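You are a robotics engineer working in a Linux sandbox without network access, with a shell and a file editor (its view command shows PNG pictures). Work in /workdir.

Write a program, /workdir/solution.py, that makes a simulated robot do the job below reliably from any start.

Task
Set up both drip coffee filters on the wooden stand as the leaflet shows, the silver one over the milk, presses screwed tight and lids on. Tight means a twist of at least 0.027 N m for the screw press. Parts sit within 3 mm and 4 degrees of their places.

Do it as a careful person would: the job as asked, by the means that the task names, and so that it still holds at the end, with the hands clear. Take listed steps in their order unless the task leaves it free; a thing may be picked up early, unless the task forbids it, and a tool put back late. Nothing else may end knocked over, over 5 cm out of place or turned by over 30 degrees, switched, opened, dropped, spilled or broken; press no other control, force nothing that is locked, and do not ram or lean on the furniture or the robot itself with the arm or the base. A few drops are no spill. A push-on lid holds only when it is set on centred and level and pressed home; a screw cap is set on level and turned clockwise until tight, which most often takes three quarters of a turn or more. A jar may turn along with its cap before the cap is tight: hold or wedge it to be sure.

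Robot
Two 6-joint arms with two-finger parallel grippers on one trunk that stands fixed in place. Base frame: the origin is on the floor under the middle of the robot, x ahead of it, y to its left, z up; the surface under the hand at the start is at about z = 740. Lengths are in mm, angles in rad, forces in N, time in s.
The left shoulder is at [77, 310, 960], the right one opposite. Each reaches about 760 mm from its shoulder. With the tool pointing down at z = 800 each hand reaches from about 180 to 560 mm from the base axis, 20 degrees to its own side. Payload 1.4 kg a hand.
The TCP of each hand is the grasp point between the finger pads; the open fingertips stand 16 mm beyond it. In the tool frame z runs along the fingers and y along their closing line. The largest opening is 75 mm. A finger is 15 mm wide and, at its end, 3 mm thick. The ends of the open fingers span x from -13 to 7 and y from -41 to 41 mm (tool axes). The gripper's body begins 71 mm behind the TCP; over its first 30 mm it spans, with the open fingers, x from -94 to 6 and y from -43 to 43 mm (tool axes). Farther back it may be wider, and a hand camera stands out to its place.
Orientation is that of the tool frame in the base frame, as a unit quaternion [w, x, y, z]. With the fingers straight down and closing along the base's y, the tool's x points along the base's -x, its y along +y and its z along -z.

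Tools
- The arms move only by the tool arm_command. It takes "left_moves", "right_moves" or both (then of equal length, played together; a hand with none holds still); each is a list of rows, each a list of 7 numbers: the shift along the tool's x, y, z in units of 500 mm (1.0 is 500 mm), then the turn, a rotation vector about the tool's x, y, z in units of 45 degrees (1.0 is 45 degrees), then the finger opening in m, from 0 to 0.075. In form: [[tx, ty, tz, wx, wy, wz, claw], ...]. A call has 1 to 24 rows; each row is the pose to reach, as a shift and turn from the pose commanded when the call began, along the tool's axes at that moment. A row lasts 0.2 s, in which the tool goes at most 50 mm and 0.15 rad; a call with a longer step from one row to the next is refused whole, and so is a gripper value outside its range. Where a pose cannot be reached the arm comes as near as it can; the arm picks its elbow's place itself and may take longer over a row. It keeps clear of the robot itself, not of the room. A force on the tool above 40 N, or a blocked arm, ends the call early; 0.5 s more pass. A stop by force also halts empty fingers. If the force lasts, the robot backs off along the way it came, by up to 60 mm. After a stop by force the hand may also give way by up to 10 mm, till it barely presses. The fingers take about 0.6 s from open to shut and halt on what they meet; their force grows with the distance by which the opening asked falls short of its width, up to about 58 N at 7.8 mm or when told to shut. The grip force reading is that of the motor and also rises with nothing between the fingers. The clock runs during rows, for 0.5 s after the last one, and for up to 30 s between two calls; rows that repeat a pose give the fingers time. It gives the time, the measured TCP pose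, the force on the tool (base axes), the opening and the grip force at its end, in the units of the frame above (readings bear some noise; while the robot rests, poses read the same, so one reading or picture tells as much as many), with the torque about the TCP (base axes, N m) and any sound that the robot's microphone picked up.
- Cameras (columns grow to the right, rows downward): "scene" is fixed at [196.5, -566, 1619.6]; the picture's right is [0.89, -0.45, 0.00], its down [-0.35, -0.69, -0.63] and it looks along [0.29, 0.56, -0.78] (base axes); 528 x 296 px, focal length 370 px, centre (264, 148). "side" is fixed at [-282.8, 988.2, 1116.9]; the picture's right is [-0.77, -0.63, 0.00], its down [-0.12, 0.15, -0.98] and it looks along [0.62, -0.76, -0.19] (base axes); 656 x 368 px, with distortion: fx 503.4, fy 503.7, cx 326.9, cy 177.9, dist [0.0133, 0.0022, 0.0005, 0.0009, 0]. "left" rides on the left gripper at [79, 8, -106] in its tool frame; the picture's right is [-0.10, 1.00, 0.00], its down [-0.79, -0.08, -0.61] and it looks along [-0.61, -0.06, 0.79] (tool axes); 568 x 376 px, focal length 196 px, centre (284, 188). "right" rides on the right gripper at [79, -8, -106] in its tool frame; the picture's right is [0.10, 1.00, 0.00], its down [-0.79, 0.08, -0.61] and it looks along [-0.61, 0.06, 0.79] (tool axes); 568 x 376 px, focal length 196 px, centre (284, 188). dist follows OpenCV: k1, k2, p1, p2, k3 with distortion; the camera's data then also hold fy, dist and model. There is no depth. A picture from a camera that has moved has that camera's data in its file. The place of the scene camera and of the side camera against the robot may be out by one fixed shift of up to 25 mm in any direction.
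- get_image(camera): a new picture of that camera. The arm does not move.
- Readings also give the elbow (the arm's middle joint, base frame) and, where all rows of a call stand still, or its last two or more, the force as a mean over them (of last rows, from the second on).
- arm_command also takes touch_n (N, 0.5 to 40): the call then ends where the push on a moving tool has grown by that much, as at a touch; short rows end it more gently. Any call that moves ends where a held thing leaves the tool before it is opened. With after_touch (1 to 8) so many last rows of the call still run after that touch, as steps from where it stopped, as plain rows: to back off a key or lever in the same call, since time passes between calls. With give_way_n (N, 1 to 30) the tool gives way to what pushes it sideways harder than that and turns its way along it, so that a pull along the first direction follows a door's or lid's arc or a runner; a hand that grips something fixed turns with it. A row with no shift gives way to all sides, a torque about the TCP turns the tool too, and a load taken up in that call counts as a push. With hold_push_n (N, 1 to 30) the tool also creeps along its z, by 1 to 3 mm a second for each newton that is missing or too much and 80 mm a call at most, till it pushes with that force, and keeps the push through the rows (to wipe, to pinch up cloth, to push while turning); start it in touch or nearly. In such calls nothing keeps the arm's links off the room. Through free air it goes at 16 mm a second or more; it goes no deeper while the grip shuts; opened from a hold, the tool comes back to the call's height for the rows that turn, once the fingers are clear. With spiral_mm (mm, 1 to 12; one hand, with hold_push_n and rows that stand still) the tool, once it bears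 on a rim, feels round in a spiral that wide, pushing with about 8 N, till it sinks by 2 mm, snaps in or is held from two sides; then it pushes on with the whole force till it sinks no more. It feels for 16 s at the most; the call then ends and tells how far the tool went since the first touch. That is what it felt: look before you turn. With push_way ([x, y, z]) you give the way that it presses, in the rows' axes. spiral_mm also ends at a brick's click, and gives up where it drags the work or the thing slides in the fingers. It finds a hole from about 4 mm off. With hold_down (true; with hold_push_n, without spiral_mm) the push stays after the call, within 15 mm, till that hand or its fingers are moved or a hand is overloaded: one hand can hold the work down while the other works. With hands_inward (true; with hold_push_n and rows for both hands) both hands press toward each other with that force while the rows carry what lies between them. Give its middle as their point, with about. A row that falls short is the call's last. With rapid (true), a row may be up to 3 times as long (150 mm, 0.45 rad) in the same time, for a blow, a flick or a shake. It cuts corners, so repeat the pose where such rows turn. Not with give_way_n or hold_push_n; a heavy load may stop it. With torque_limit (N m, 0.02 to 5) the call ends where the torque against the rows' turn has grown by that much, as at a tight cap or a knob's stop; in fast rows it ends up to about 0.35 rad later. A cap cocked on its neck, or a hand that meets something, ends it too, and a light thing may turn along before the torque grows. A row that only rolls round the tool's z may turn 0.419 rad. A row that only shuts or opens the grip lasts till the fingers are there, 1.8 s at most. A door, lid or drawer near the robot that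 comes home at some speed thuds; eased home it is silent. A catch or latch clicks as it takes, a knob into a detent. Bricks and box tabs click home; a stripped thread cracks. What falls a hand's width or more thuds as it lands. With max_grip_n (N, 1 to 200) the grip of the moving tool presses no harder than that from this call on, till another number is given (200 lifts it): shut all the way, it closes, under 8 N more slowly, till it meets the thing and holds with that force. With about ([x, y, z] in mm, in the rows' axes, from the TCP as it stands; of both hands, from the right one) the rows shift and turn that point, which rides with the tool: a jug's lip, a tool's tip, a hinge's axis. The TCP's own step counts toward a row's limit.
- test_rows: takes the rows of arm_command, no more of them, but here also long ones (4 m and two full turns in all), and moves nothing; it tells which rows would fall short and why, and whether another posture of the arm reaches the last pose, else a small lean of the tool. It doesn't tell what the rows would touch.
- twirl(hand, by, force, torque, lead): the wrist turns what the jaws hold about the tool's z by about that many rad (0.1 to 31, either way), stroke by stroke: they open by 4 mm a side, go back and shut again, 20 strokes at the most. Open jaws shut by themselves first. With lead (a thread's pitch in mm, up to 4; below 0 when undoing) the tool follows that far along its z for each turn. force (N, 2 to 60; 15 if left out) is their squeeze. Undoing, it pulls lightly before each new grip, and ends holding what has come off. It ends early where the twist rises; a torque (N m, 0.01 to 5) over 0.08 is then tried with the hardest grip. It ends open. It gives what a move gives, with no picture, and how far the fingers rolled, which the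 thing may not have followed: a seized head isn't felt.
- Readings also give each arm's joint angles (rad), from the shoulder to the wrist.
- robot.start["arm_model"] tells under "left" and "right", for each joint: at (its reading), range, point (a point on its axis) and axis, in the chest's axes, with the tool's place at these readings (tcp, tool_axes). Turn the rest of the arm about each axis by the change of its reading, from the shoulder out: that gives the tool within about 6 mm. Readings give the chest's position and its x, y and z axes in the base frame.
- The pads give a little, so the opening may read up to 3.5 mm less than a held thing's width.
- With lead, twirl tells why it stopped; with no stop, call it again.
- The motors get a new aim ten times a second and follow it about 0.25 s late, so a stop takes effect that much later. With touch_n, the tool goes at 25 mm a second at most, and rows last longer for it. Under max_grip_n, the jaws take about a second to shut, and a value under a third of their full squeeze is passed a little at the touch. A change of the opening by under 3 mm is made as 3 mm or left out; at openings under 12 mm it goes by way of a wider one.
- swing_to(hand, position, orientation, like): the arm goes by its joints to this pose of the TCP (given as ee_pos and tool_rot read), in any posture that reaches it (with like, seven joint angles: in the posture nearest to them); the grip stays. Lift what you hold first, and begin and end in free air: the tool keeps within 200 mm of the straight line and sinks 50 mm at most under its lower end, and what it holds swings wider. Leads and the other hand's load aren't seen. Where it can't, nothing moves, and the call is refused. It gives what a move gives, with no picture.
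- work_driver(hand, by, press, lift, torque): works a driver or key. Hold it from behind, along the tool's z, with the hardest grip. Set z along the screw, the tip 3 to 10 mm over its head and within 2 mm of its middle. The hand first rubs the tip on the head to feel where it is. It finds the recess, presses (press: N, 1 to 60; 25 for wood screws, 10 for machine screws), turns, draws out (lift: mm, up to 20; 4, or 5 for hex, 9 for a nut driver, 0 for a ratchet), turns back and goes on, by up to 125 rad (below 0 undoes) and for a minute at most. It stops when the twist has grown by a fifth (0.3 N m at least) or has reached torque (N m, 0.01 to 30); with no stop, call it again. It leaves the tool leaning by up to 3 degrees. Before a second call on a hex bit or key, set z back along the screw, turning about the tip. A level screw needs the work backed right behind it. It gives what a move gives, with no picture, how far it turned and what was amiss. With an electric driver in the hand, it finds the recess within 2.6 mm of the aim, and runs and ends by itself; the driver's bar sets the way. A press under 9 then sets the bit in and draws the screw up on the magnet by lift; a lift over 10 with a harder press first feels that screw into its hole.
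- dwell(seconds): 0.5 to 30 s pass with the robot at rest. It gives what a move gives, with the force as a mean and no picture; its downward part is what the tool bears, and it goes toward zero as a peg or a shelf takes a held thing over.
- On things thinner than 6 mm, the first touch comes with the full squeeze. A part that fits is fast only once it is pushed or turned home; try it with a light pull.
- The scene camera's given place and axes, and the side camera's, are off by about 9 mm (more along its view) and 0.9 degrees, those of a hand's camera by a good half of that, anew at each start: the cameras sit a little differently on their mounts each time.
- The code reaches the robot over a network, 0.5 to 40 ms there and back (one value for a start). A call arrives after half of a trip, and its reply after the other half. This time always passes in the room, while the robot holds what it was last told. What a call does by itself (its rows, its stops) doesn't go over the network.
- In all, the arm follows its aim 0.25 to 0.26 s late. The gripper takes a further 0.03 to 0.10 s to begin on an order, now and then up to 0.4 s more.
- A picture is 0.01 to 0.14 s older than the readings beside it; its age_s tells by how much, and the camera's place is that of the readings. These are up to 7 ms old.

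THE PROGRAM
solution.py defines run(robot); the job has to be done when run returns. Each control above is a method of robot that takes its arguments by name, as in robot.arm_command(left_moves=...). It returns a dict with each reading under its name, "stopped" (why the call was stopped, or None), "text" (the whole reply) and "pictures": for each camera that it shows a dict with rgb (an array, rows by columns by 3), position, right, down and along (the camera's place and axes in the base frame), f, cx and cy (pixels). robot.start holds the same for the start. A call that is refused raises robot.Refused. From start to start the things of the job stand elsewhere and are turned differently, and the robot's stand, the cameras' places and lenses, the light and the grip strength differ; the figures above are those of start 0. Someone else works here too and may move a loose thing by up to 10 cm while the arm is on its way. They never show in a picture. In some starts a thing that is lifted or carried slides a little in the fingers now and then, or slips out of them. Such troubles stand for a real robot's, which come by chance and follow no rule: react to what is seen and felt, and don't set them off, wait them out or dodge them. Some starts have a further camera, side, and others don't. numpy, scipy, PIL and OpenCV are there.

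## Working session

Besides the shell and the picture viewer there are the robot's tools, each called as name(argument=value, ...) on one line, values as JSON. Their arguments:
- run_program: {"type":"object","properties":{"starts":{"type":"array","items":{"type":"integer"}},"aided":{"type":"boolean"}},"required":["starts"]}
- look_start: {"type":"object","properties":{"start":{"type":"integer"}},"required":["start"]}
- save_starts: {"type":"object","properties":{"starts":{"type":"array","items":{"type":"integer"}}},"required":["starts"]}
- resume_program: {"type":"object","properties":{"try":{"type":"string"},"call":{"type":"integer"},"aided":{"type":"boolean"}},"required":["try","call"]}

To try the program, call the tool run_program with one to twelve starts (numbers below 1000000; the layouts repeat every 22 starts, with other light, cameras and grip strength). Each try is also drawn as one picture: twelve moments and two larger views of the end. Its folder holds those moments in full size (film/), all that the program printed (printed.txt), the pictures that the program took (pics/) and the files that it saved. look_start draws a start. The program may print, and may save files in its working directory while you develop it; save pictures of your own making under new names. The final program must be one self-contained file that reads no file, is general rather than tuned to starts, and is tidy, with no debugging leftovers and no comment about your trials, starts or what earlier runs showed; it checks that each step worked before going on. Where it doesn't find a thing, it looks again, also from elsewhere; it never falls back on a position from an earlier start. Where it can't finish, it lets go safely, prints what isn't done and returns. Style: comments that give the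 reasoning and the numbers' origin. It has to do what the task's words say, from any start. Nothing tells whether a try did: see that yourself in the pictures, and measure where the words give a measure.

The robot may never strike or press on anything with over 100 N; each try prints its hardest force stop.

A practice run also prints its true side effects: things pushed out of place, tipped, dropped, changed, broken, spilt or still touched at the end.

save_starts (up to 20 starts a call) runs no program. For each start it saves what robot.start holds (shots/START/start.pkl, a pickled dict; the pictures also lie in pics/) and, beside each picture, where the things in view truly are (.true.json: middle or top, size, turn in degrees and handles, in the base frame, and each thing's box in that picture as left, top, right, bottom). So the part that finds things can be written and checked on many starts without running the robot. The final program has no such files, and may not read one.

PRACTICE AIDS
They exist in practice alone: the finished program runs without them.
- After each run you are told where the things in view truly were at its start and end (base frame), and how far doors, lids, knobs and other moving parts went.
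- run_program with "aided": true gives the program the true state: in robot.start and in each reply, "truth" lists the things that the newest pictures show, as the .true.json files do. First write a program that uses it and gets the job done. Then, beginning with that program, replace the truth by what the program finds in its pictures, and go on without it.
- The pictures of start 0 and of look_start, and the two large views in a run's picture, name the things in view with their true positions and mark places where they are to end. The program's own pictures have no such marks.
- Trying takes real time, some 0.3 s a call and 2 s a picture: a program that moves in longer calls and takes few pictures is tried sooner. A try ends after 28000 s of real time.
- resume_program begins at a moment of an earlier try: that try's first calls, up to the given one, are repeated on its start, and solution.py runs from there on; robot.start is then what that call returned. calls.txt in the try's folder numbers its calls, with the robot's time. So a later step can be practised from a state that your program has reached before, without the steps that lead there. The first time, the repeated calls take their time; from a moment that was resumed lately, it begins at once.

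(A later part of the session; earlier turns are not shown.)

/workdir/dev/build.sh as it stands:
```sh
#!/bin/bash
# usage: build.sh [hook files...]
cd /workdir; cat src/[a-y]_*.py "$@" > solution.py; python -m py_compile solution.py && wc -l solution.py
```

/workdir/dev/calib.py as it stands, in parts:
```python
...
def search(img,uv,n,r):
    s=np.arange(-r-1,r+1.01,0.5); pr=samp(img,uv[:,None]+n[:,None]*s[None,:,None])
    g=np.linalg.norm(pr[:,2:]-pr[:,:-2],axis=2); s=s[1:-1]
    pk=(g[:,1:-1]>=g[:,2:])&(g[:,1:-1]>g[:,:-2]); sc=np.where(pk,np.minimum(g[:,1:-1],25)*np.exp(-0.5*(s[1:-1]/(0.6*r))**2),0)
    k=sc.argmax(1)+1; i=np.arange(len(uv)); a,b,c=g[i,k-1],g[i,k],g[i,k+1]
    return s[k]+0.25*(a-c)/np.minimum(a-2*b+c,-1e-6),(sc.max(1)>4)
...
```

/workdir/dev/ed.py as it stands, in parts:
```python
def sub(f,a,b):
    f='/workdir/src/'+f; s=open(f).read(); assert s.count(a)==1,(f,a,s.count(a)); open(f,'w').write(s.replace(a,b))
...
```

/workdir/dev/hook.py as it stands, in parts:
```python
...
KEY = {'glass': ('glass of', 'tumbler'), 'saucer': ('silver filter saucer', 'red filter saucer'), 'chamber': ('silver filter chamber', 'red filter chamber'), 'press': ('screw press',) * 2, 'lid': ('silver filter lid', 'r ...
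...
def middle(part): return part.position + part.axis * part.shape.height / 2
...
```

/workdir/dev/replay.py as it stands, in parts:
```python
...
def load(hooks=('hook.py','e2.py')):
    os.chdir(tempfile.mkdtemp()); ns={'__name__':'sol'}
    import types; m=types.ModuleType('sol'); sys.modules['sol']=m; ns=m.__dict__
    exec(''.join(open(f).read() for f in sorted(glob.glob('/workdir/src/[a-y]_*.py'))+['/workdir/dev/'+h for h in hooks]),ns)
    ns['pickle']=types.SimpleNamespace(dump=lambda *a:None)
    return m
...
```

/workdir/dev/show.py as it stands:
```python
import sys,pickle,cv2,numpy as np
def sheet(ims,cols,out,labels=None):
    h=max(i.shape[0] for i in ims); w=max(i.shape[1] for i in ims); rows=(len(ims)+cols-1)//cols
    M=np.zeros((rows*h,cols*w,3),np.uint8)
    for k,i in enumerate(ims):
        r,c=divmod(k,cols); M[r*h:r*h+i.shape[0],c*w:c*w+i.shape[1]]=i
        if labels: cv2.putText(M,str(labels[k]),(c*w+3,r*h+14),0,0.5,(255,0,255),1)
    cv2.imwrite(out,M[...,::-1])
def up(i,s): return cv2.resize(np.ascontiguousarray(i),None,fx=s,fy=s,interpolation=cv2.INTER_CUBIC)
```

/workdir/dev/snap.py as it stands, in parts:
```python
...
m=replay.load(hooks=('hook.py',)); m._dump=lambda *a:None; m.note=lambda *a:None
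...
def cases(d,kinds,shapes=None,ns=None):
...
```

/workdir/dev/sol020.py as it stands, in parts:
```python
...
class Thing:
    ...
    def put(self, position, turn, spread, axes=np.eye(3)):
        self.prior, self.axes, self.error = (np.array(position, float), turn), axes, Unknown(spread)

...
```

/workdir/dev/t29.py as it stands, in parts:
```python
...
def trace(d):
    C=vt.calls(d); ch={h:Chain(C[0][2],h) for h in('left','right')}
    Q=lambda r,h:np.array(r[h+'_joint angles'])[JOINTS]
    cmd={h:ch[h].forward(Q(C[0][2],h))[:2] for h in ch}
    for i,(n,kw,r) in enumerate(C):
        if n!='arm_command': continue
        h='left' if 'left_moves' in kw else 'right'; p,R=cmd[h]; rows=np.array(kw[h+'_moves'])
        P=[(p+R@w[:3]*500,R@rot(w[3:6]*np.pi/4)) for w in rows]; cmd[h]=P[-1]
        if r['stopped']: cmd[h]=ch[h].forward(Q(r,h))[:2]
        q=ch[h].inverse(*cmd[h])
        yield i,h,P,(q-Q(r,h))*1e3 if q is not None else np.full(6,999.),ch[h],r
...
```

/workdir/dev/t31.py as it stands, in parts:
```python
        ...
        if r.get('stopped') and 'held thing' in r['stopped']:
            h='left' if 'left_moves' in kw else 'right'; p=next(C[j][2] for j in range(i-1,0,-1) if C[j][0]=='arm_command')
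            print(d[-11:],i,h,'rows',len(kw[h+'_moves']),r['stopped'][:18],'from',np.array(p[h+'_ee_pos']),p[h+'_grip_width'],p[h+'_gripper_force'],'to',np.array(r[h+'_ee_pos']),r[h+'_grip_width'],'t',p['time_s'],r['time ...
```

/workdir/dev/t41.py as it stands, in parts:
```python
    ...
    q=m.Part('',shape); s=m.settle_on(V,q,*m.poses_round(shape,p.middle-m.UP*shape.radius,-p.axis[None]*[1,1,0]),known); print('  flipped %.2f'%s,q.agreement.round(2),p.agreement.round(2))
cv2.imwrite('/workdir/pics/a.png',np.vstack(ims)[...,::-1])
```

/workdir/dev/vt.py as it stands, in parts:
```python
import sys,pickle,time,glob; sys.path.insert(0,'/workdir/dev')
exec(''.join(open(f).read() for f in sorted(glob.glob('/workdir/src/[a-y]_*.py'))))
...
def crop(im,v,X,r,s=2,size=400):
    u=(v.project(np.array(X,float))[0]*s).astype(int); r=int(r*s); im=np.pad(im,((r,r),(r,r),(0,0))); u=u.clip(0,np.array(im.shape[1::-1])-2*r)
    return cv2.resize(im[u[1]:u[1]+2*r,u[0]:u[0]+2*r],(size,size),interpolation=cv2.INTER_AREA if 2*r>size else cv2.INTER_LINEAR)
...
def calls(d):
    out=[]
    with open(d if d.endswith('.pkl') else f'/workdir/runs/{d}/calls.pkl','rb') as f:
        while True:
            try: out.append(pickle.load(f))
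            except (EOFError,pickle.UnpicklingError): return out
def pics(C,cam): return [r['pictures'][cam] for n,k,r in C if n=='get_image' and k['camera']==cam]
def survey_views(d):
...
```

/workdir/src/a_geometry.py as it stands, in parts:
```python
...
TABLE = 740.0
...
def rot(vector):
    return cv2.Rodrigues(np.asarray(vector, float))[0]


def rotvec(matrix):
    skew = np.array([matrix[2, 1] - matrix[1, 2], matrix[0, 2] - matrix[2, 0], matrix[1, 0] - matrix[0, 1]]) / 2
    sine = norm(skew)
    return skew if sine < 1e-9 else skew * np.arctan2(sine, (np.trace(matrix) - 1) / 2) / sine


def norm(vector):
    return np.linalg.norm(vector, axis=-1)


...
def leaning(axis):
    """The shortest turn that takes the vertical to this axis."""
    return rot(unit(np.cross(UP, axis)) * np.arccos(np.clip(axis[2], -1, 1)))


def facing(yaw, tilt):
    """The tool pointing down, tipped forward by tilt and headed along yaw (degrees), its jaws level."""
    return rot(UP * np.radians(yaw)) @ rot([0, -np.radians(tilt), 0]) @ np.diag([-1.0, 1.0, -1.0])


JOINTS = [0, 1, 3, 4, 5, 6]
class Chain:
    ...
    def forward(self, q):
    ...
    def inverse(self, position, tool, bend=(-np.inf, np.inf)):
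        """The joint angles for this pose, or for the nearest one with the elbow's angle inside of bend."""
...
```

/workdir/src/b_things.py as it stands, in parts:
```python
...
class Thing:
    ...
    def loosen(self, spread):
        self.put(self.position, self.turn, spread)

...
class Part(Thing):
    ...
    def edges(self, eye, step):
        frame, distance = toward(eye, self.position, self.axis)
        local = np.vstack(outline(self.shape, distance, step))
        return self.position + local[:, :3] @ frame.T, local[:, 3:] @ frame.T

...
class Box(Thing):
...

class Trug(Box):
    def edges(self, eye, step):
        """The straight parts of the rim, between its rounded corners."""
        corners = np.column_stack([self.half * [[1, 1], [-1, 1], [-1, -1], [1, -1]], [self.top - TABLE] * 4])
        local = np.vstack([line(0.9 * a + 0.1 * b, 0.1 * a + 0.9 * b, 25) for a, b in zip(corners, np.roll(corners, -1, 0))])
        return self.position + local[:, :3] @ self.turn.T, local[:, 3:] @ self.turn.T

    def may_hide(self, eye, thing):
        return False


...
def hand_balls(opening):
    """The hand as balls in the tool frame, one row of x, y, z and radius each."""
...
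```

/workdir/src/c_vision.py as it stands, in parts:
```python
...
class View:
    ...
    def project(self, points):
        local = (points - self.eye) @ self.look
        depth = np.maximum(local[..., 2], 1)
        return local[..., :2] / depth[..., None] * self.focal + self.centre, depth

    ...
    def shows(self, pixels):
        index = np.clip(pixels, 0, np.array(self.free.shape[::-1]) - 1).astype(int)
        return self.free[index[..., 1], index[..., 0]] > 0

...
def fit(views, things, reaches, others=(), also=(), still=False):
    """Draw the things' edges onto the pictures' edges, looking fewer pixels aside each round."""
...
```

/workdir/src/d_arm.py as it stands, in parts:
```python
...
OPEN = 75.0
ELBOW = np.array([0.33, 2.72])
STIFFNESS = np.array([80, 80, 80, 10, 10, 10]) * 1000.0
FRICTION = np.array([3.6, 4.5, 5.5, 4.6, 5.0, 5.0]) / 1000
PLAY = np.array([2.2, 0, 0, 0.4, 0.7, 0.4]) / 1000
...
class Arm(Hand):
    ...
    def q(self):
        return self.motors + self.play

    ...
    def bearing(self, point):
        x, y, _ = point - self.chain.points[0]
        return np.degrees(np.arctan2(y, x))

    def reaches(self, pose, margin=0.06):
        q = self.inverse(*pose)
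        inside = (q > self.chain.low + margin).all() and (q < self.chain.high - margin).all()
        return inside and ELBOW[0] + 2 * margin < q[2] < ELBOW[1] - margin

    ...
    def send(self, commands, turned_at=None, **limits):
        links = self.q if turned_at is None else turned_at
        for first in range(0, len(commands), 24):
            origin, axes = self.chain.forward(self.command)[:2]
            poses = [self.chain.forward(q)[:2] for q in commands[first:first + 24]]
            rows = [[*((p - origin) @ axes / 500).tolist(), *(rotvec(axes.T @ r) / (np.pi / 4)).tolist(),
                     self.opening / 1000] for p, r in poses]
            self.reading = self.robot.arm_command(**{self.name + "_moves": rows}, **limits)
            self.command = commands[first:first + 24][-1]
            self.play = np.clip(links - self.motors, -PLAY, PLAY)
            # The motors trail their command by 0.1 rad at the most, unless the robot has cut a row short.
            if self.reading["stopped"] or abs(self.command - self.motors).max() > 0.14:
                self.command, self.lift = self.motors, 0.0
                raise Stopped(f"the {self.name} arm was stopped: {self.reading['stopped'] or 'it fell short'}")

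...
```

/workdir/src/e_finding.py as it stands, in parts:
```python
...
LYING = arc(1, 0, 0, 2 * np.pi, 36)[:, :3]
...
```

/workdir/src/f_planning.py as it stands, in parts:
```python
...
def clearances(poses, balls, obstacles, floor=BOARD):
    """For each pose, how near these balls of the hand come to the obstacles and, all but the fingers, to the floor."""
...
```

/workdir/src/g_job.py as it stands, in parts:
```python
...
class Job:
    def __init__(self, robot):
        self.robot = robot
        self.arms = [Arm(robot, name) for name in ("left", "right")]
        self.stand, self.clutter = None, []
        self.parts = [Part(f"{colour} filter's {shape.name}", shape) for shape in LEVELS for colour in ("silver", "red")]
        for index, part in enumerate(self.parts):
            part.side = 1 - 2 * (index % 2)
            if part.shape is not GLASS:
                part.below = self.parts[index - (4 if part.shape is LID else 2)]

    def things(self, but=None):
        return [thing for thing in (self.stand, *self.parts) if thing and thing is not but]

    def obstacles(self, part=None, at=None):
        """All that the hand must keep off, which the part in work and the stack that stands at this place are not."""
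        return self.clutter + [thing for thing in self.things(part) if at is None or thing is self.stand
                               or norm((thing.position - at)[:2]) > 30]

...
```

```bash
cd /workdir; ls runs | tail -9; cat > dev/t43.py <<'E'
import sys; sys.path.insert(0,'/workdir/dev')
from vt import *
import re
np.set_printoptions(precision=2)
for s in (0,2,4,5,7):
    d=f'029_start{s}'; C=calls(d)
    ns=[int(l.split()[0]) for l in open(f'/workdir/runs/{d}/log.txt') if 'SETBACK' in l and 'fell short' in l]
    for n in ns:
        name,kw,r=C[n]; h='left' if 'left_moves' in kw else 'right'; p=next(C[j][2] for j in range(n-1,0,-1) if C[j][0]!='get_image')
        ch=Chain(C[0][2],h); q0=np.array(p[h+'_joint angles'])[JOINTS]; q1=np.array(r[h+'_joint angles'])[JOINTS]
        o,ax=ch.forward(q0)[:2]; row=np.array(kw[h+'_moves'][-1]); goal=ch.inverse(o+ax@row[:3]*500,ax@rot(row[3:6]*np.pi/4))
        print(d,n,h,len(kw[h+'_moves']),'from',q0,'to',q1,'goal',goal,r[h+'_ee_pos']); print('   ',r['text'][:330].replace('\n',' | '))
E
python dev/t43.py
```

```text
028_start59
029_start0
029_start1
029_start2
029_start3
029_start4
029_start5
029_start6
029_start7
029_start0 324 left 16 from [1.01 0.56 1.36 0.92 1.83 1.07] to [1.2  0.77 1.38 0.51 2.25 0.98] goal [1.2  0.84 1.47 0.37 2.26 0.99] [321.9, -159.9, 853.8]
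    time_s: 627.1 | left_ee_pos: [321.9, -159.9, 853.8] | left_tool_rot: [0.392, 0.021, 0.919, -0.048] | left_contact_force: [-0.1, 1.1, 0.3] | left_wrist_torque: [0.03, -0.03, 0.01] | left_grip_width: 51.0 | left_gripper_force: 17.5 | left_joint angles: [1.199, 0.768, 0.0, 1.384, 0.51, 2.253, 0.979] | left_elbow: [133.9, 111.0, 1150.0] | left hand o
029_start2 296 left 7 from [ 1.05 -0.05  2.59 -0.16  2.18  0.56] to [ 1.05 -0.05  2.59 -0.16  2.18  0.56] goal [ 0.98  0.21  2.58 -0.44  2.12  0.49] [286.7, 57.3, 869.2]
    time_s: 565.7 | left_ee_pos: [286.7, 57.3, 869.2] | left_tool_rot: [0.447, 0.107, 0.886, -0.065] | left_contact_force: [0.2, 0.5, 0.5] | left_wrist_torque: [0.0, 0.03, -0.01] | left_grip_width: 70.9 | left_gripper_force: 0.0 | left_joint angles: [1.049, -0.052, 0.0, 2.588, -0.161, 2.176, 0.559] | left_elbow: [63.2, 294.8, 1223.9] | left hand out 
029_start2 358 right 11 from [1.21 1.18 0.99 0.15 1.99 0.94] to [1.22 1.12 1.03 0.16 2.   0.94] goal [1.25 0.94 1.16 0.22 2.02 0.96] [316.6, 302.5, 807.7]
    time_s: 683.8 | left_ee_pos: [274.8, 447.7, 959.7] | left_tool_rot: [0.08, -0.008, 0.997, -0.003] | left_contact_force: [-1.0, -0.6, -0.6] | left_wrist_torque: [-0.01, -0.02, 0.0] | left_grip_width: 74.8 | left_gripper_force: 0.0 | left_joint angles: [-0.572, -0.023, 0.0, 1.911, 1.121, 1.48, -0.548] | left_elbow: [71.9, 307.9, 1224.0] | right_ee_
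029_start4 286 right 11 from [ 1.25  0.9   1.62  1.27  2.42 -0.72] to [ 1.25  0.87  1.63  1.27  2.43 -0.73] goal [ 1.26  0.99  1.61  1.19  2.43 -0.73] [289.4, -63.7, 857.8]
    time_s: 555.8 | left_ee_pos: [267.3, 461.3, 963.5] | left_tool_rot: [0.085, -0.002, 0.996, 0.041] | left_contact_force: [-0.2, -0.1, 0.2] | left_wrist_torque: [-0.01, -0.02, 0.01] | left_grip_width: 74.8 | left_gripper_force: 0.0 | left_joint angles: [-0.585, -0.07, 0.0, 1.946, 1.079, 1.546, -0.579] | left_elbow: [61.0, 301.1, 1223.1] | right_ee_
029_start5 387 right 8 from [ 1.25  0.65  1.87  0.96  2.4  -1.08] to [ 1.25  0.65  1.87  0.96  2.4  -1.08] goal [ 1.31  0.84  1.78  1.03  2.54 -0.96] [294.6, -62.5, 864.5]
    time_s: 740.6 | left_ee_pos: [256.8, 445.4, 956.9] | left_tool_rot: [0.063, 0.013, 0.998, -0.013] | left_contact_force: [0.0, -0.5, -0.6] | left_wrist_torque: [0.0, -0.01, -0.04] | left_grip_width: 75.0 | left_gripper_force: 0.0 | left_joint angles: [-0.595, -0.045, 0.0, 1.946, 1.154, 1.478, -0.616] | left_elbow: [66.9, 303.8, 1224.1] | right_ee_
029_start7 504 left 8 from [ 0.78 -0.02  2.61  0.05  1.76  0.29] to [ 0.77 -0.02  2.62  0.05  1.76  0.28] goal [ 0.76  0.11  2.64 -0.11  1.76  0.27] [268.3, 124.4, 816.6]
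    time_s: 941.6 | left_ee_pos: [268.3, 124.4, 816.6] | left_tool_rot: [0.26, 0.21, 0.941, -0.046] | left_contact_force: [-0.2, -0.5, 0.4] | left_wrist_torque: [0.0, -0.03, -0.02] | left_grip_width: 71.0 | left_gripper_force: 0.0 | left_joint angles: [0.771, -0.024, 0.0, 2.615, 0.049, 1.759, 0.283] | left_elbow: [70.0, 291.0, 1224.0] | left hand out
```

```bash
cd /workdir; cat > /tmp/q.py <<'E'
import sys; sys.path.insert(0,'/workdir/dev')
from vt import *
for s,n in ((0,324),(2,296),(2,358),(4,286),(5,387),(7,504)):
    r=calls(f'029_start{s}')[n][2]; t=r['text']
    print(s,n,[l for l in t.split('\n') if ' hand ' in l or ':' not in l[:24]], [k for k in r if not k.startswith(('left_','right_'))])
E
python /tmp/q.py | cut -c1-700
```

```text
0 324 ["left hand out of reach, approached as far as the arm can: row 13 (row 13: the arm would meet the robot's body; short by 20.0 mm and 0.0 rad)", "left joints allow a turn about the tool's z of: [3.142, -1.047]"] ['stopped', 'text', 'time_s', 'left hand out of reach, approached as far as the arm can', "left joints allow a turn about the tool's z of", 'chest position', 'chest axes', 'truth', 'pictures']
2 296 ["left hand out of reach, approached as far as the arm can: row 1 (row 1: the arm would meet the robot's body; short by 12.0 mm and 0.017 rad)", "left joints allow a turn about the tool's z of: [2.269, -1.396]"] ['stopped', 'text', 'time_s', 'left hand out of reach, approached as far as the arm can', "left joints allow a turn about the tool's z of", 'chest position', 'chest axes', 'truth', 'pictures']
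2 358 ["right hand out of reach, approached as far as the arm can: row 4 (row 4: the arm would meet the robot's body; short by 4.0 mm and 0.0 rad)", "right joints allow a turn about the tool's z of: [0.0, -2.967]"] ['stopped', 'text', 'time_s', 'right hand out of reach, approached as far as the arm can', "right joints allow a turn about the tool's z of", 'chest position', 'chest axes', 'truth', 'pictures']
4 286 ["right hand out of reach, approached as far as the arm can: row 5 (row 5: the arm would meet the robot's body; short by 9.0 mm and 0.0 rad)", "right joints allow a turn about the tool's z of: [2.269, 0.0]"] ['stopped', 'text', 'time_s', 'right hand out of reach, approached as far as the arm can', "right joints allow a turn about the tool's z of", 'chest position', 'chest axes', 'truth', 'pictures']
5 387 ["right hand out of reach, approached as far as the arm can: row 1 (row 1: the arm would meet the robot's body; short by 4.0 mm and 0.052 rad)", "right joints allow a turn about the tool's z of: [2.618, 0.0]"] ['stopped', 'text', 'time_s', 'right hand out of reach, approached as far as the arm can', "right joints allow a turn about the tool's z of", 'chest position', 'chest axes', 'truth', 'pictures']
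7 504 ["left hand out of reach, approached as far as the arm can: row 3 (row 3: the arm would meet the robot's body; short by 7.0 mm and 0.0 rad)", "left joints allow a turn about the tool's z of: [1.222, -1.745]"] ['stopped', 'text', 'time_s', 'left hand out of reach, approached as far as the arm can', "left joints allow a turn about the tool's z of", 'chest position', 'chest axes', 'truth', 'pictures']
```

```bash
cd /workdir; cat > /tmp/q.py <<'E'
import sys; sys.path.insert(0,'/workdir/dev')
from vt import *
np.set_printoptions(precision=0)
for s,n,h in ((0,324,'left'),(2,296,'left'),(2,358,'right'),(4,286,'right'),(5,387,'right'),(7,504,'left')):
    C=calls(f'029_start{s}'); r=C[n][2]; ch=Chain(C[0][2],h); q=np.array(r[h+'_joint angles'])[JOINTS]; p,t,P,A=ch.forward(q)
    B=hand_balls(70); W=p+B[:,:3]@t.T; k=(W[:,0]-B[:,3]).argmin()
    print(s,h,'elbow',P[2],'j3',P[3],'j4',P[4],'j5',P[5],'tcp',p,'min ball',W[k],B[k])
print(ch.points, ch.tcp)
import glob,os
for d in sorted(glob.glob('/workdir/runs/02[5-8]*')):
    for i,(n,kw,r) in enumerate(calls(os.path.basename(d))):
        for k in r:
            if 'out of reach' in k: print(d[-11:],i,str(r[k])[:110])
E
python /tmp/q.py | cut -c1-250; grep -h -o "test_rows.*" runs/00*/calls.txt | head -3
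```

```text
0 left elbow [ 134.  111. 1150.] j3 [ 220. -111. 1066.] j4 [ 245. -175. 1018.] j5 [ 258. -146.  976.] tcp [ 322. -160.  854.] min ball [ 187. -136. 1044.] [ -44.    0. -230.   48.]
2 left elbow [  63.  295. 1224.] j3 [ 157.  131. 1056.] j4 [ 197.   62. 1031.] j5 [210.  79. 982.] tcp [287.  57. 869.] min ball [ 133.  100. 1041.] [ -44.    0. -230.   48.]
2 right elbow [ 148.  -58. 1075.] j3 [229. 165. 989.] j4 [256. 242. 968.] j5 [269. 234. 917.] tcp [317. 302. 807.] min ball [208. 185. 978.] [ -44.    0. -230.   48.]
4 right elbow [ 129.  -88. 1129.] j3 [190.  97. 969.] j4 [186.  86. 886.] j5 [197.  34. 890.] tcp [289. -64. 858.] min ball [138.  93. 943.] [ -44.    0. -230.   48.]
5 right elbow [ 116. -130. 1171.] j3 [ 177.   52. 1007.] j4 [181.  64. 924.] j5 [191.  13. 915.] tcp [295. -63. 865.] min ball [129.  57. 978.] [ -44.    0. -230.   48.]
7 left elbow [  70.  290. 1224.] j3 [ 198.  165. 1047.] j4 [ 249.  116. 1001.] j5 [240. 134. 951.] tcp [268. 125. 816.] min ball [146. 174. 870.] [  85.   -5. -113.   19.]
[[  60.  300.  919.]
 [  80.  300.  960.]
 [ 103.  300. 1223.]
 [ 354.  300. 1202.]
 [ 394.  300. 1128.]
 [ 355.  300. 1093.]] [317. 321. 962.]
026_start34 60 row 6 (row 6: the arm would meet the robot's body; short by 10.0 mm and 0.0 rad)
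```

View /workdir/runs/029_start4/film.png

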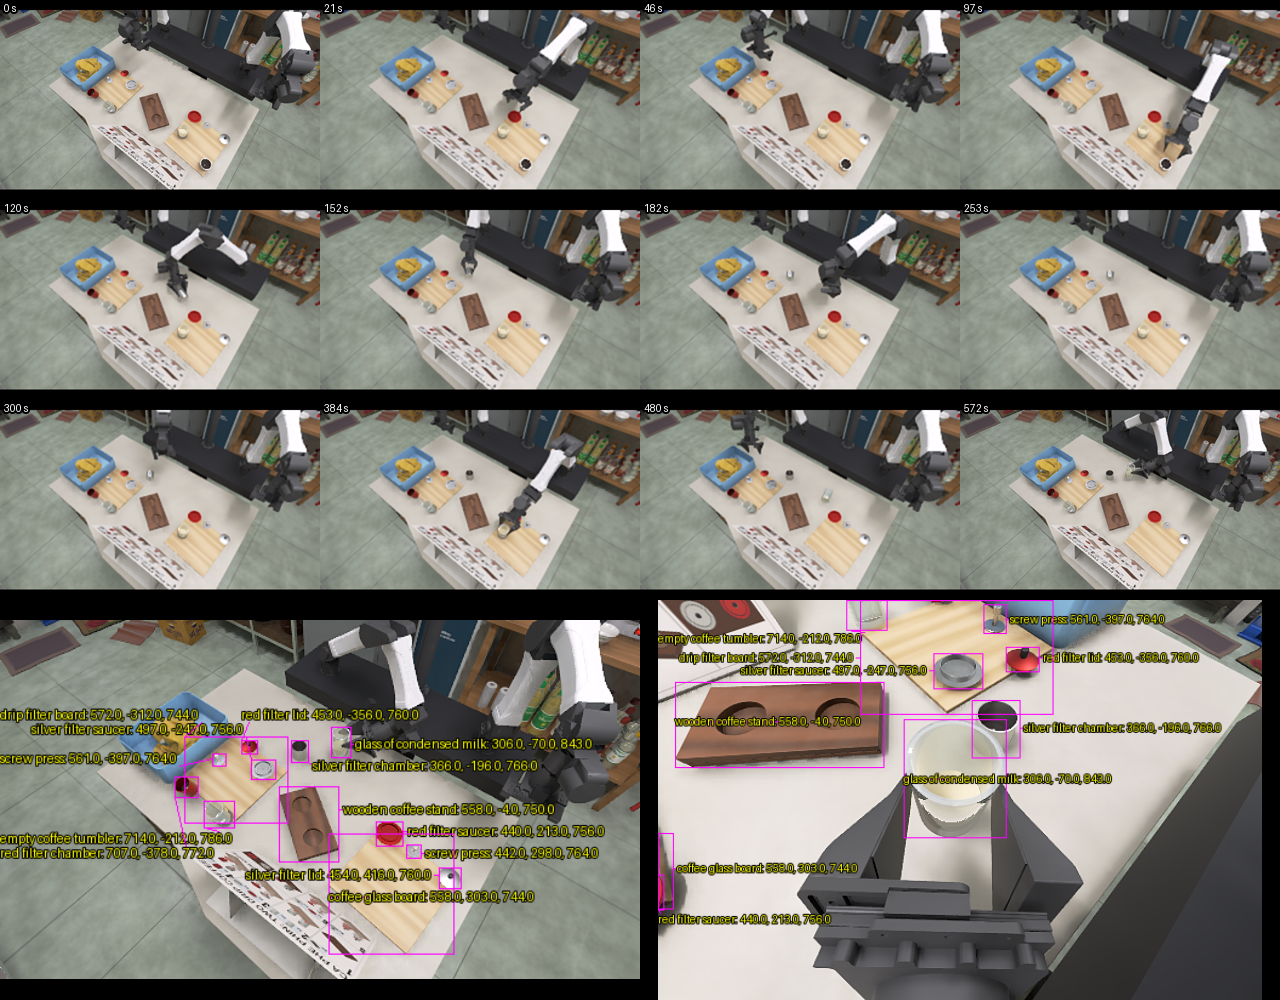

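```bash
cd /workdir; cat > dev/e5.py <<'E'
def note(*a): pass
def run(robot):
    import pickle
    rng = np.random.default_rng(1); out = []
    for name in ('left', 'right'):
        arm = Arm(robot, name); n = 0; origin, axes = arm.chain.forward(arm.command)[:2]
        while n < 350:
            p = np.array([rng.uniform(230, 440), rng.uniform(-350, 350), rng.uniform(760, 950)])
            pose = p, facing(arm.bearing(p) + rng.uniform(-125, 125), rng.uniform(-65, 75))
            if not arm.reaches(pose) or clearances([pose], hand_balls(70), [], TABLE)[0] < 0: continue
            n += 1; qs = np.linspace(arm.command, arm.inverse(*pose), 25)[1:]
            rows = [[*((p - origin) @ axes / 500).tolist(), *(rotvec(axes.T @ r) / (np.pi / 4)).tolist(), 0.07] for q in qs for p, r in [arm.chain.forward(q)[:2]]]
            try: t = robot.test_rows(**{name + '_moves': rows})['text']
            except robot.Refused as e: t = 'REFUSED ' + str(e)
            out.append((name, qs, t))
    pickle.dump((robot.start, out), open('t.pkl', 'wb'))
    print([t[:300] for _, _, t in out[:4]])
E
dev/build.sh dev/e5.py
```

```text
1681 solution.py
```

run_program(starts=[0], aided=true)

```text
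start 0: the program ran to its end; ended at 27 s after 700 calls; force stops 0; side effects: none; picture: runs/030_start0/film.png
truly, at the start (base frame, mm): wooden coffee stand middle [475.0, -27.0, 750.0], turned 171.0 degrees; glass of condensed milk middle [628.0, 272.0, 789.0], turned -165.0 degrees; silver filter saucer middle [542.0, -183.0, 756.0], turned 147.0 degrees; silver filter chamber middle [620.0, 400.0, 774.0], turned 61.0 degrees; silver filter lid middle [460.0, 390.0, 760.0], turned -117.0 degrees; empty coffee tumbler middle [649.0, -217.0, 789.0], turned -23.0 degrees; red filter saucer middle [490.0, 215.0, 756.0], turned -79.0 degrees; red filter chamber middle [571.0, -356.0, 774.0], turned 41.0 degrees; red filter lid middle [475.0, -347.0, 760.0], turned -55.0 degrees; screw press middle [666.0, 190.0, 764.0], turned -105.0 degrees; screw press middle [668.0, -314.0, 764.0], turned -29.0 degrees; coffee glass board middle [552.0, 293.0, 744.0], turned -79.0 degrees; blue washing trug middle [585.0, -567.0, 782.0], turned 180.0 degrees; yellow t-shirt middle [594.0, -570.0, 777.0], its own corners (two of the hem, then the upper outer ends) [[590.0, -491.0, 746.0], [598.0, -563.0, 746.0], [496.0, -619.0, 746.0], [671.0, -516.0, 746.0]], the middle of its top edge [571.0, -654.0, 750.0], 21% lying open; drip filter board middle [572.0, -312.0, 744.0], turned -90.0 degrees
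truly, at the end (base frame, mm): wooden coffee stand middle [475.0, -27.0, 750.0], turned 171.0 degrees; glass of condensed milk middle [628.0, 272.0, 789.0], turned -165.0 degrees; silver filter saucer middle [542.0, -183.0, 756.0], turned 147.0 degrees; silver filter chamber middle [620.0, 400.0, 774.0], turned 61.0 degrees; silver filter lid middle [460.0, 390.0, 760.0], turned -117.0 degrees; empty coffee tumbler middle [649.0, -217.0, 789.0], turned -23.0 degrees; red filter saucer middle [490.0, 215.0, 756.0], turned -79.0 degrees; red filter chamber middle [571.0, -356.0, 774.0], turned 41.0 degrees; red filter lid middle [475.0, -347.0, 760.0], turned -55.0 degrees; screw press middle [666.0, 190.0, 764.0], turned -105.0 degrees; screw press middle [668.0, -314.0, 764.0], turned -29.0 degrees; coffee glass board middle [552.0, 293.0, 744.0], turned -79.0 degrees; blue washing trug middle [585.0, -567.0, 782.0], turned 180.0 degrees; yellow t-shirt middle [594.0, -570.0, 777.0], its own corners (two of the hem, then the upper outer ends) [[590.0, -491.0, 746.0], [598.0, -563.0, 746.0], [496.0, -619.0, 746.0], [671.0, -516.0, 746.0]], the middle of its top edge [571.0, -654.0, 750.0], 21% lying open; drip filter board middle [572.0, -312.0, 744.0], turned -90.0 degrees
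['every row is in reach', 'every row is in reach', 'every row is in reach', 'every row is in reach']
```

```bash
cd /workdir; cat > dev/t44.py <<'E'
import sys,re; sys.path.insert(0,'/workdir/dev')
from vt import *
from collections import Counter
np.set_printoptions(precision=2)
st,out=pickle.load(open('/workdir/runs/030_start0/t.pkl','rb')); CH={h:Chain(st,h) for h in ('left','right')}
print(Counter(re.sub(r'[\d.]+','#',t)[:150] for _,_,t in out).most_common(6))
B=hand_balls(70); F=[]
for h,qs,t in out:
    k=re.search(r'row (\d+)',t); k=int(k.group(1))-1 if k else 24
    for i in range(max(k-3,0),min(k+1,24)):
        p,r,P,A=CH[h].forward(qs[i]); W=p+B[:,:3]@r.T; low=W[:,2]-B[:,3]<915
        F.append((i==k,qs[i][0],P[4][0],P[4][2],P[3][0],(W[:,0]-B[:,3])[low].min() if low.any() else 999,(W[:,0]-B[:,3]).min(),qs[i][2],'body' in t))
F=np.array(F); bad=F[:,0]>0; print(bad.sum(),len(F))
for y,w,b in ((1.12,215,155),(1.15,215,155),(1.1,230,160),(1.15,200,150),(1.18,200,150),(1.12,0,160)):
    no=(F[:,1]>y)|(F[:,2]<w)|(F[:,5]<b); print(y,w,b,'missed',(bad&~no).sum(),'needless',(~bad&no).sum())
no=(F[:,1]>1.12)|(F[:,2]<215)|(F[:,5]<155); print(F[bad&~no]); print(F[bad&(F[:,1]<1.12)][:40,1:8].round(2))
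E
python dev/t44.py
```

```text
[('every row is in reach', 674), ("left hand would fall short: row # (row #: the arm would meet the robot's body; short by # mm and # rad; no clear posture reaches the last pose from he", 8), ("right hand would fall short: row #, # (row #: the arm would meet the robot's body; short by # mm and # rad; no clear posture reaches the last pose fro", 6), ("right hand would fall short: row # (row #: the arm would meet the robot's body; short by # mm and # rad; no clear posture reaches the last pose from h", 5), ("left hand would fall short: row #, #, # (row #: the arm would meet the robot's body; short by # mm and # rad; no clear posture reaches the last pose f", 2), ("left hand would fall short: row #, #, #, # (row #: the arm would meet the robot's body; short by # mm and # rad; no clear posture reaches the last pos", 2)]
26 2126
1.12 215 155 missed 2 needless 151
1.15 215 155 missed 3 needless 128
1.1 230 160 missed 1 needless 184
1.15 200 150 missed 6 needless 120
1.18 200 150 missed 7 needless 104
1.12 0 160 missed 1 needless 160
[[   1.      0.86  277.18  971.8   240.9   160.34  160.34    2.3     1.  ]
 [   1.      1.01  229.26 1004.95  187.05  155.52  118.08    2.46    1.  ]]
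[[   1.1   240.52  970.59  222.54  141.64  141.64    1.89]
 [   1.06  256.08  966.21  224.85  151.2   151.2     2.02]
 [   0.72  279.69  964.42  233.38  137.32  137.32    2.51]
 [   0.98  230.18  975.63  205.56  152.04  148.45    2.35]
 [   0.86  277.18  971.8   240.9   160.34  160.34    2.3 ]
 [   1.06  266.26  967.14  237.99  135.77  135.77    1.89]
 [   1.01  229.26 1004.95  187.05  155.52  118.08    2.46]
 [   1.04  236.81  953.07  216.24  154.62  154.62    2.16]]
```

```bash
cd /workdir; cat > /tmp/p.py <<'E'
import sys; sys.path.insert(0,'/workdir/dev')
from ed import *
sub('d_arm.py','''        return inside and ELBOW[0] + 2 * margin < q[2] < ELBOW[1] - margin''','''        return inside and ELBOW[0] + 2 * margin < q[2] < ELBOW[1] - margin and q[0] < INWARD - margin''')
sub('d_arm.py','ELBOW = np.array([0.33, 2.72])\n','ELBOW = np.array([0.33, 2.72])\nINWARD = 1.17\n')
sub('b_things.py','''class Trug(Box):''','''BODY = [Box([0, 0], 0, [155, 480], 915), Box([0, 0], 0, [125, 130], 1500)]


class Trug(Box):''')
sub('g_job.py','''        return self.clutter + [thing for thing in self.things(part) if at is None or thing is self.stand
                               or norm((thing.position - at)[:2]) > 30]''','''        return BODY + self.clutter + [thing for thing in self.things(part) if at is None or thing is self.stand
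                                      or norm((thing.position - at)[:2]) > 30]''')
E
python /tmp/p.py; cat > /tmp/q.py <<'E'
import sys,re; sys.path.insert(0,'/workdir/dev')
from vt import *
st,out=pickle.load(open('/workdir/runs/030_start0/t.pkl','rb')); CH={h:Chain(st,h) for h in ('left','right')}
o=[]
for h,qs,t in out:
    k=re.search(r'row (\d+)',t)
    if k: q=qs[int(k.group(1))-1]; o.append((round(q[0],2),round(clearances([CH[h].forward(q)[:2]],hand_balls(70),BODY,0)[0])))
print(sorted(o))
E
python /tmp/q.py; grep -h "LAY\|LYING\|pool glass\|pool chamber\|SETBACK" runs/029_start[136]/log.txt | cut -c1-190 | sed "s/filter's //; s/{'name.*//" | head -90
```

```text
[(np.float64(0.72), -18), (np.float64(0.86), 5), (np.float64(0.98), -3), (np.float64(1.01), -7), (np.float64(1.04), 0), (np.float64(1.06), -19), (np.float64(1.06), -4), (np.float64(1.1), -13), (np.float64(1.13), -14), (np.float64(1.14), 2), (np.float64(1.17), -15), (np.float64(1.17), -1), (np.float64(1.18), -14), (np.float64(1.19), -48), (np.float64(1.24), -16), (np.float64(1.25), -82), (np.float64(1.27), -59), (np.float64(1.27), -16), (np.float64(1.3), -26), (np.float64(1.32), -1), (np.float64(1.33), -59), (np.float64(1.36), -62), (np.float64(1.36), -16), (np.float64(1.37), -40), (np.float64(1.41), -119), (np.float64(1.41), -40)]
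44 60s pool chamber [0.74, 0.64, 0.34, 0.3] [-0.54, 0.52]
44 60s pool glass [0.51, 0.4, 0.23, 0.2] [-0.17, 0.26]
44 60s LAY silver chamber left 55 [344.6 109.1 740. ] [0.4 0.9 0. ]
106 180s pool chamber [0.78, 0.62, 0.36, 0.3] [-0.51, 0.0]
106 180s pool glass [0.53, 0.4, 0.2, 0.2] [-0.16, 0.25]
106 180s LYING 62 106 silc found d5 ax1.00 tt89 [337.7  83.5 766.5] [0.4 0.9 0. ] [333.7  85.6 766. ] [0.4 0.9 0. ] 
108 215s SETBACK the silver chamber isn't where it was
153 280s pool chamber [0.77, 0.62, 0.35, 0.3] [-0.52, 0.0]
153 280s pool glass [0.51, 0.4, 0.21, 0.2] [-0.18, 0.25]
153 280s LAY silver glass left 55 [375.9 398.2 740. ] [0.4 0.9 0. ]
170 337s LAY silver glass left 135 [343.3 330.6 740. ] [0.1 1.  0. ]
176 346s SETBACK the silver glass isn't where it was
222 412s pool chamber [0.78, 0.63, 0.35, 0.27] [-0.54, 0.0]
222 412s pool glass [0.53, 0.25, 0.22, 0.21] [-0.19, 0.0]
222 412s SETBACK no lay
266 502s pool chamber [0.77, 0.62, 0.36, 0.27] [-0.54, 0.0]
266 502s pool glass [0.52, 0.26, 0.21, 0.2] [-0.17, 0.0]
266 502s SETBACK no lay
310 591s pool chamber [0.77, 0.63, 0.35, 0.28] [-0.52, 0.0]
310 591s pool glass [0.53, 0.26, 0.21, 0.21] [-0.16, 0.0]
310 591s LAY silver chamber left -80 [620.8 344.8 748. ] [-0.4 -0.9  0. ]
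373 711s pool chamber [0.77, 0.6, 0.35, 0.29] [-0.53, 0.0]
373 711s pool glass [0.51, 0.25, 0.24, 0.2] [-0.17, 0.0]
373 711s LYING 329 373 silc found d4 ax1.00 tt89 [628.3 370.4 774.5] [-0.4 -0.9  0. ] [631.8 368.4 774. ] [-0.4 -0.9  0. ] 
392 771s LAY silver glass left 115 [514.  -87.2 740. ] [-0.3 -1.   0. ]
411 806s LAY silver glass right -90 [495.1 -79.6 740. ] [-0.4 -0.9  0. ]
473 898s pool chamber [0.76, 0.43, 0.35, 0.33] [-0.53, 0.0]
473 898s pool glass [0.52, 0.2, 0.2, 0.17] [-0.16]
517 986s pool glass [0.5, 0.2, 0.18, 0.17] [-0.14]
561 1075s pool glass [0.49, 0.2, 0.18, 0.17] [-0.16]
561 1075s LYING 429 561 silg MISSED d0 ax1.00 tt90 [512.4 -42.5 768. ] [-0.4 -0.9  0. ] [512.4 -42.5 768. ] [-0.4 -0.9  0. ] 
45 60s pool chamber [0.68, 0.54, 0.28, 0.25] [-0.59, 0.56]
45 60s pool glass [0.39, 0.38, 0.32, 0.19] [-0.17, 0.16]
45 60s LAY red chamber right 50 [ 347.6 -176.7  740. ] [-0.3  1.   0. ]
108 183s pool chamber [0.67, 0.54, 0.27, 0.25] [0.0, 0.56]
108 183s pool glass [0.41, 0.4, 0.33, 0.17] [-0.17, 0.18]
108 183s LYING 64 108 redc found d55 ax-1.00 tt89 [ 346.  -147.9  767.5] [ 0.3 -1.  -0. ] [ 354.3 -201.8  766. ] [-0.3  1.   0. ] 
126 240s LAY red glass right 65 [ 361.  -207.3  740. ] [ 0.7 -0.7  0. ]
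145 273s LAY red glass right 85 [ 394.3 -235.6  740. ] [0.8 0.6 0. ]
207 360s pool chamber [0.55, 0.55, 0.27, 0.27] [-0.27, 0.56]
207 360s pool glass [0.32, 0.17, 0.16, 0.15] [0.17]
251 448s pool glass [0.31, 0.18, 0.15, 0.14] [0.16]
295 536s pool glass [0.32, 0.19, 0.19, 0.15] [0.15]
295 536s LYING 163 295 redg MISSED d0 ax1.00 tt90 [ 360.7 -259.1  768. ] [0.8 0.6 0. ] [ 360.7 -259.1  768. ] [0.8 0.6 0. ] 
332 628s LAY silver chamber left 60 [343.9 290.8 740. ] [0.3 1.  0. ]
395 719s pool chamber [0.42, 0.29, 0.27, 0.25] [0.3]
395 719s pool glass [0.36, 0.33, 0.19, 0.18] [-0.02, 0.17]
439 806s pool chamber [0.53, 0.42, 0.24, 0.24] [-0.29, 0.0]
439 806s LYING 351 439 silc found d8 ax1.00 tt89 [333.2 272.4 766.3] [0.3 1.  0. ] [337.2 265.7 766. ] [0.3 1.  0. ] 
458 857s LAY silver glass left 65 [360.8 396.9 740. ] [0.4 0.9 0. ]
520 947s pool chamber [0.65, 0.59, 0.41, 0.4] [0.7]
520 947s pool glass [0.41, 0.24, 0.19, 0.18] [-0.04, 0.0]
564 1034s pool chamber [0.61, 0.56, 0.53, 0.23] [0.7, -0.27]
564 1034s LYING 476 564 silg found d7 ax1.00 tt90 [349.4 363.1 769.9] [0.4 0.9 0. ] [343.5 359.8 768. ] [0.4 0.9 0. ] 
582 1084s SETBACK no lay
627 1148s pool chamber [0.65, 0.44, 0.4, 0.38] [0.71, 0.31]
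627 1148s pool glass [0.37, 0.17, 0.17, 0.16] [-0.05]
671 1235s pool glass [0.41, 0.23, 0.18, 0.16] [-0.12]
715 1321s pool glass [0.42, 0.24, 0.19, 0.19] [-0.13]
715 1321s LAY red glass left -35 [546.7 382.9 748. ] [-0.8  0.6  0. ]
719 1357s SETBACK the red glass isn't where it was
765 1422s pool chamber [0.66, 0.61, 0.43, 0.41] [0.7, 0.31]
765 1422s pool glass [0.39, 0.2, 0.17, 0.17] [-0.04]
809 1509s pool glass [0.4, 0.19, 0.18, 0.15] [-0.14]
853 1596s pool glass [0.42, 0.25, 0.2, 0.19] [-0.15, 0.07]
44 59s pool chamber [0.74, 0.61, 0.35, 0.27] [-0.63, 0.57]
44 59s pool glass [0.48, 0.34, 0.17, 0.17] [-0.18, 0.16]
44 59s LAY red chamber right 50 [344.4 -51.1 740. ] [-0.6  0.8  0. ]
62 120s LAY red chamber right -65 [ 375.3 -110.8  740. ] [-0.4  0.9  0. ]
124 210s pool chamber [0.66, 0.63, 0.36, 0.26] [0.0, 0.57]
124 210s pool glass [0.5, 0.34, 0.18, 0.16] [-0.17, 0.14]
124 210s LYING 80 124 redc found d51 ax-1.00 tt89 [359.9 -90.5 767.7] [ 0.4 -0.9 -0. ] [ 386.3 -134.4  766. ] [-0.4  0.9  0. ] 
137 262s SETBACK the left arm can't reach [286.  74. 805.]
190 339s pool chamber [0.62, 0.61, 0.36, 0.28] [-0.19, 0.57]
190 339s pool glass [0.5, 0.35, 0.18, 0.16] [-0.18, 0.15]
190 339s LAY red glass right 65 [ 337.8 -265.3  740. ] [1.  0.3 0. ]
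207 395s LAY red glass right 65 [ 348.8 -285.9  740. ] [0.4 0.9 0. ]
268 479s pool chamber [0.62, 0.61, 0.27, 0.24] [0.57, -0.16]
268 479s pool glass [0.35, 0.18, 0.17, 0.15] [0.14]
312 566s pool glass [0.32, 0.28, 0.19, 0.17] [0.15, 0.0]
312 566s LYING 224 312 redg found d81 ax-1.00 tt90 [ 369.3 -250.9  769.9] [-0.4 -0.9  0. ] [ 331.5 -323.1  768. ] [0.4 0.9 0. ] 
330 622s LAY silver chamber left 50 [352.4 339.4 740. ] [0.1 1.  0. ]
393 715s pool chamber [0.59, 0.34, 0.33, 0.27] [-0.18]
393 715s pool glass [0.45, 0.34, 0.34, 0.27] [-0.21, 0.17]
437 802s pool chamber [0.64, 0.23, 0.21, 0.2] [-0.25]
481 880s pool chamber [0.64, 0.22, 0.2, 0.19] [-0.29]
481 880s LYING 349 481 silc MISSED d0 ax1.00 tt89 [350.1 313.5 766. ] [0.1 1.  0. ] [350.1 313.5 766. ] [0.1 1.  0. ] 
499 939s LAY silver glass left 65 [375.2 395.9 740. ] [ 0.3 -1.   0. ]
516 966s LAY silver glass left -55 [ 353.7 -253.3  740. ] [0.3 1.  0. ]
582 1074s pool chamber [0.6, 0.33, 0.32, 0.31] [-0.19]
```

```bash
cd /workdir; cat > dev/lying.py <<'E'
"""dataset of surveys with a lying part: yields (tag, J, part, views by survey round, true foot, true axis)"""
from snap import *
import re,glob,os
def lying(prefixes=('029',)):
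  for d in sorted(sum([glob.glob(f'/workdir/runs/{p}*') for p in prefixes],[])):
    d=os.path.basename(d); C=vt.calls(d); ends={int(l.split()[3]):int(l.split()[4]) for l in open(f'/workdir/runs/{d}/log.txt') if ' LYING ' in l}
    for name,n,J,arm,part in cases(d,['lying']):
        if n not in ends: continue
        V=[]
        for i in range(n,ends[n]+1):
            if C[i][0]=='get_image':
                a=J.arms[C[i][1]['camera']=='right']; a.play=a.play*0; V.append(m.View(a,C[i][2]['pictures'][a.name],75))
        J.stand.loosen([4,4,0,0,0,.02]); m.fit(V,[J.stand],(4,3,2),J.parts,also=V)
        key=m.KEY[part.shape.name][part.side<0]; T=[t for c in C[n:ends[n]+1] for t in c[2].get('truth',[]) if key in t['name'] and 'size' in t]
        ax=part.axis; f=part.position
        if T: f=m.G['turn'].T@(T[-1]['centre']-m.G['true'])+m.G['mine']-ax*part.shape.height/2
        yield f'{d[-6:]}:{n}',J,part,V,f,ax
E
cat > dev/t45.py <<'E'
from lying import *
from vt import crop,overlay
import cv2
rows=[]
for tag,J,part,V,f,ax in lying():
    if part.shape.name!=sys.argv[1]: continue
    part.put(f,m.leaning(ax),[3,3,3,.1,.1,0]); m.fit(V,[part],(3,2))
    W=sorted(V,key=lambda v:-v.shows(v.project(part.edges(v.eye,8)[0])[0]).mean()+m.norm(v.eye-part.middle)/2000)
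    full=sum(v.shows(v.project(part.edges(v.eye,8)[0])[0]).mean()>.9 for v in V)
    print(tag,part.name,part.middle.round(),ax,len(V),'full',full,'a%.2f'%part.agreement,part.position-f)
    ims=[]
    for v in W[:3]:
        im=vt.up(v.image.clip(0,255).astype(np.uint8),4); cv2.circle(im,tuple((v.project(part.position+part.axis*(part.shape.height+12))[0]*4).astype(int).tolist()),5,(0,255,0),-1)
        ims.append(crop(im,v,part.middle,14000/m.norm(v.eye-part.middle),4,210))
    rows.append(np.hstack(ims))
while len(rows)%2: rows.append(rows[0]*0)
cv2.imwrite('/workdir/pics/a.png',np.vstack([np.hstack(rows[i:i+2]) for i in range(0,len(rows),2)])[...,::-1])
E
cd dev; python t45.py chamber; cp ../pics/a.png ../pics/b.png; python t45.py glass
```

```text
start0:62 red filter's chamber [ 384. -361.  767.] [0.6 0.8 0. ] 20 full 5 a0.55 [ 2.1 -2.  -0. ]
start1:62 silver filter's chamber [349. 107. 767.] [0.4 0.9 0. ] 20 full 4 a0.84 [0.6 0.7 0.4]
start1:329 silver filter's chamber [617. 346. 775.] [-0.4 -0.9  0. ] 20 full 10 a0.81 [2.8 0.1 0.9]
start2:62 silver filter's chamber [340. 216. 767.] [ 0.6 -0.8  0. ] 40 full 9 a0.78 [-1.8  0.3  0.6]
start3:64 red filter's chamber [ 353. -173.  766.] [-0.3  1.   0. ] 20 full 2 a0.80 [-2.6  0.2 -0.6]
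start3:351 silver filter's chamber [341. 297. 767.] [0.3 1.  0. ] 40 full 7 a0.69 [-0.4  3.1 -0.2]
start4:85 silver filter's chamber [ 361. -198.  766.] [-0.8 -0.6  0. ] 40 full 12 a0.86 [-0.9 -1.6 -0.4]
start5:83 red filter's chamber [ 352. -283.  766.] [-0.9  0.4  0. ] 40 full 9 a0.85 [-1.8  1.2 -0.5]
start6:80 red filter's chamber [ 371. -113.  766.] [-0.4  0.9  0. ] 20 full 3 a0.80 [-1.9  0.3 -0.7]
start6:349 silver filter's chamber [349. 339. 766.] [0.1 1.  0. ] 60 full 12 a0.75 [ 0.9  2.2 -0.6]
start6:725 red filter's chamber [388. 371. 767.] [-1.   0.3  0. ] 40 full 9 a0.71 [ 0.1  1.4 -0. ]
start7:293 red filter's chamber [ 367. -231.  766.] [-0.7  0.7  0. ] 20 full 1 a0.77 [-1.2 -0.5 -0. ]
start0:250 silver filter's glass [357. 386. 768.] [ 0.7 -0.7  0. ] 20 full 2 a0.41 [-0.8  0.5  0.6]
start0:438 red filter's glass [ 384. -184.  768.] [0.9 0.4 0. ] 40 full 13 a0.49 [ 0.1 -0.8 -0.2]
start1:429 silver filter's glass [498. -80. 768.] [-0.4 -0.9  0. ] 60 full 40 a0.69 [-0.6 -1.1 -1. ]
start2:186 silver filter's glass [360.  60. 769.] [0.7 0.7 0. ] 20 full 3 a0.64 [-1.3 -0.2  0.7]
start3:163 red filter's glass [ 394. -222.  768.] [0.8 0.6 0. ] 60 full 23 a0.48 [-1.1 -0.3  0.2]
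start3:476 silver filter's glass [366. 396. 768.] [0.4 0.9 0. ] 40 full 8 a0.40 [-0.1  1.2  0.7]
start4:228 silver filter's glass [347.  95. 768.] [-1.  -0.3  0. ] 20 full 2 a0.75 [-0.7 -0.4 -0.9]
start5:225 red filter's glass [ 381. -237.  768.] [0.8 0.6 0. ] 60 full 22 a0.61 [-1.  -0.  -0.3]
start6:224 red filter's glass [ 355. -287.  768.] [0.4 0.9 0. ] 40 full 8 a0.50 [-1.6 -0.3 -0.8]
start6:538 silver filter's glass [ 355. -256.  768.] [0.3 1.  0. ] 60 full 16 a0.53 [-1.8  0.1 -0.7]
start7:212 silver filter's glass [369. 132. 769.] [0.8 0.6 0. ] 20 full 3 a0.62 [0.2 1.2 0.4]
start7:391 red filter's glass [ 565. -108.  768.] [ 0.9 -0.4  0. ] 40 full 22 a0.58 [ 0.4 -1.3 -1.2]
```

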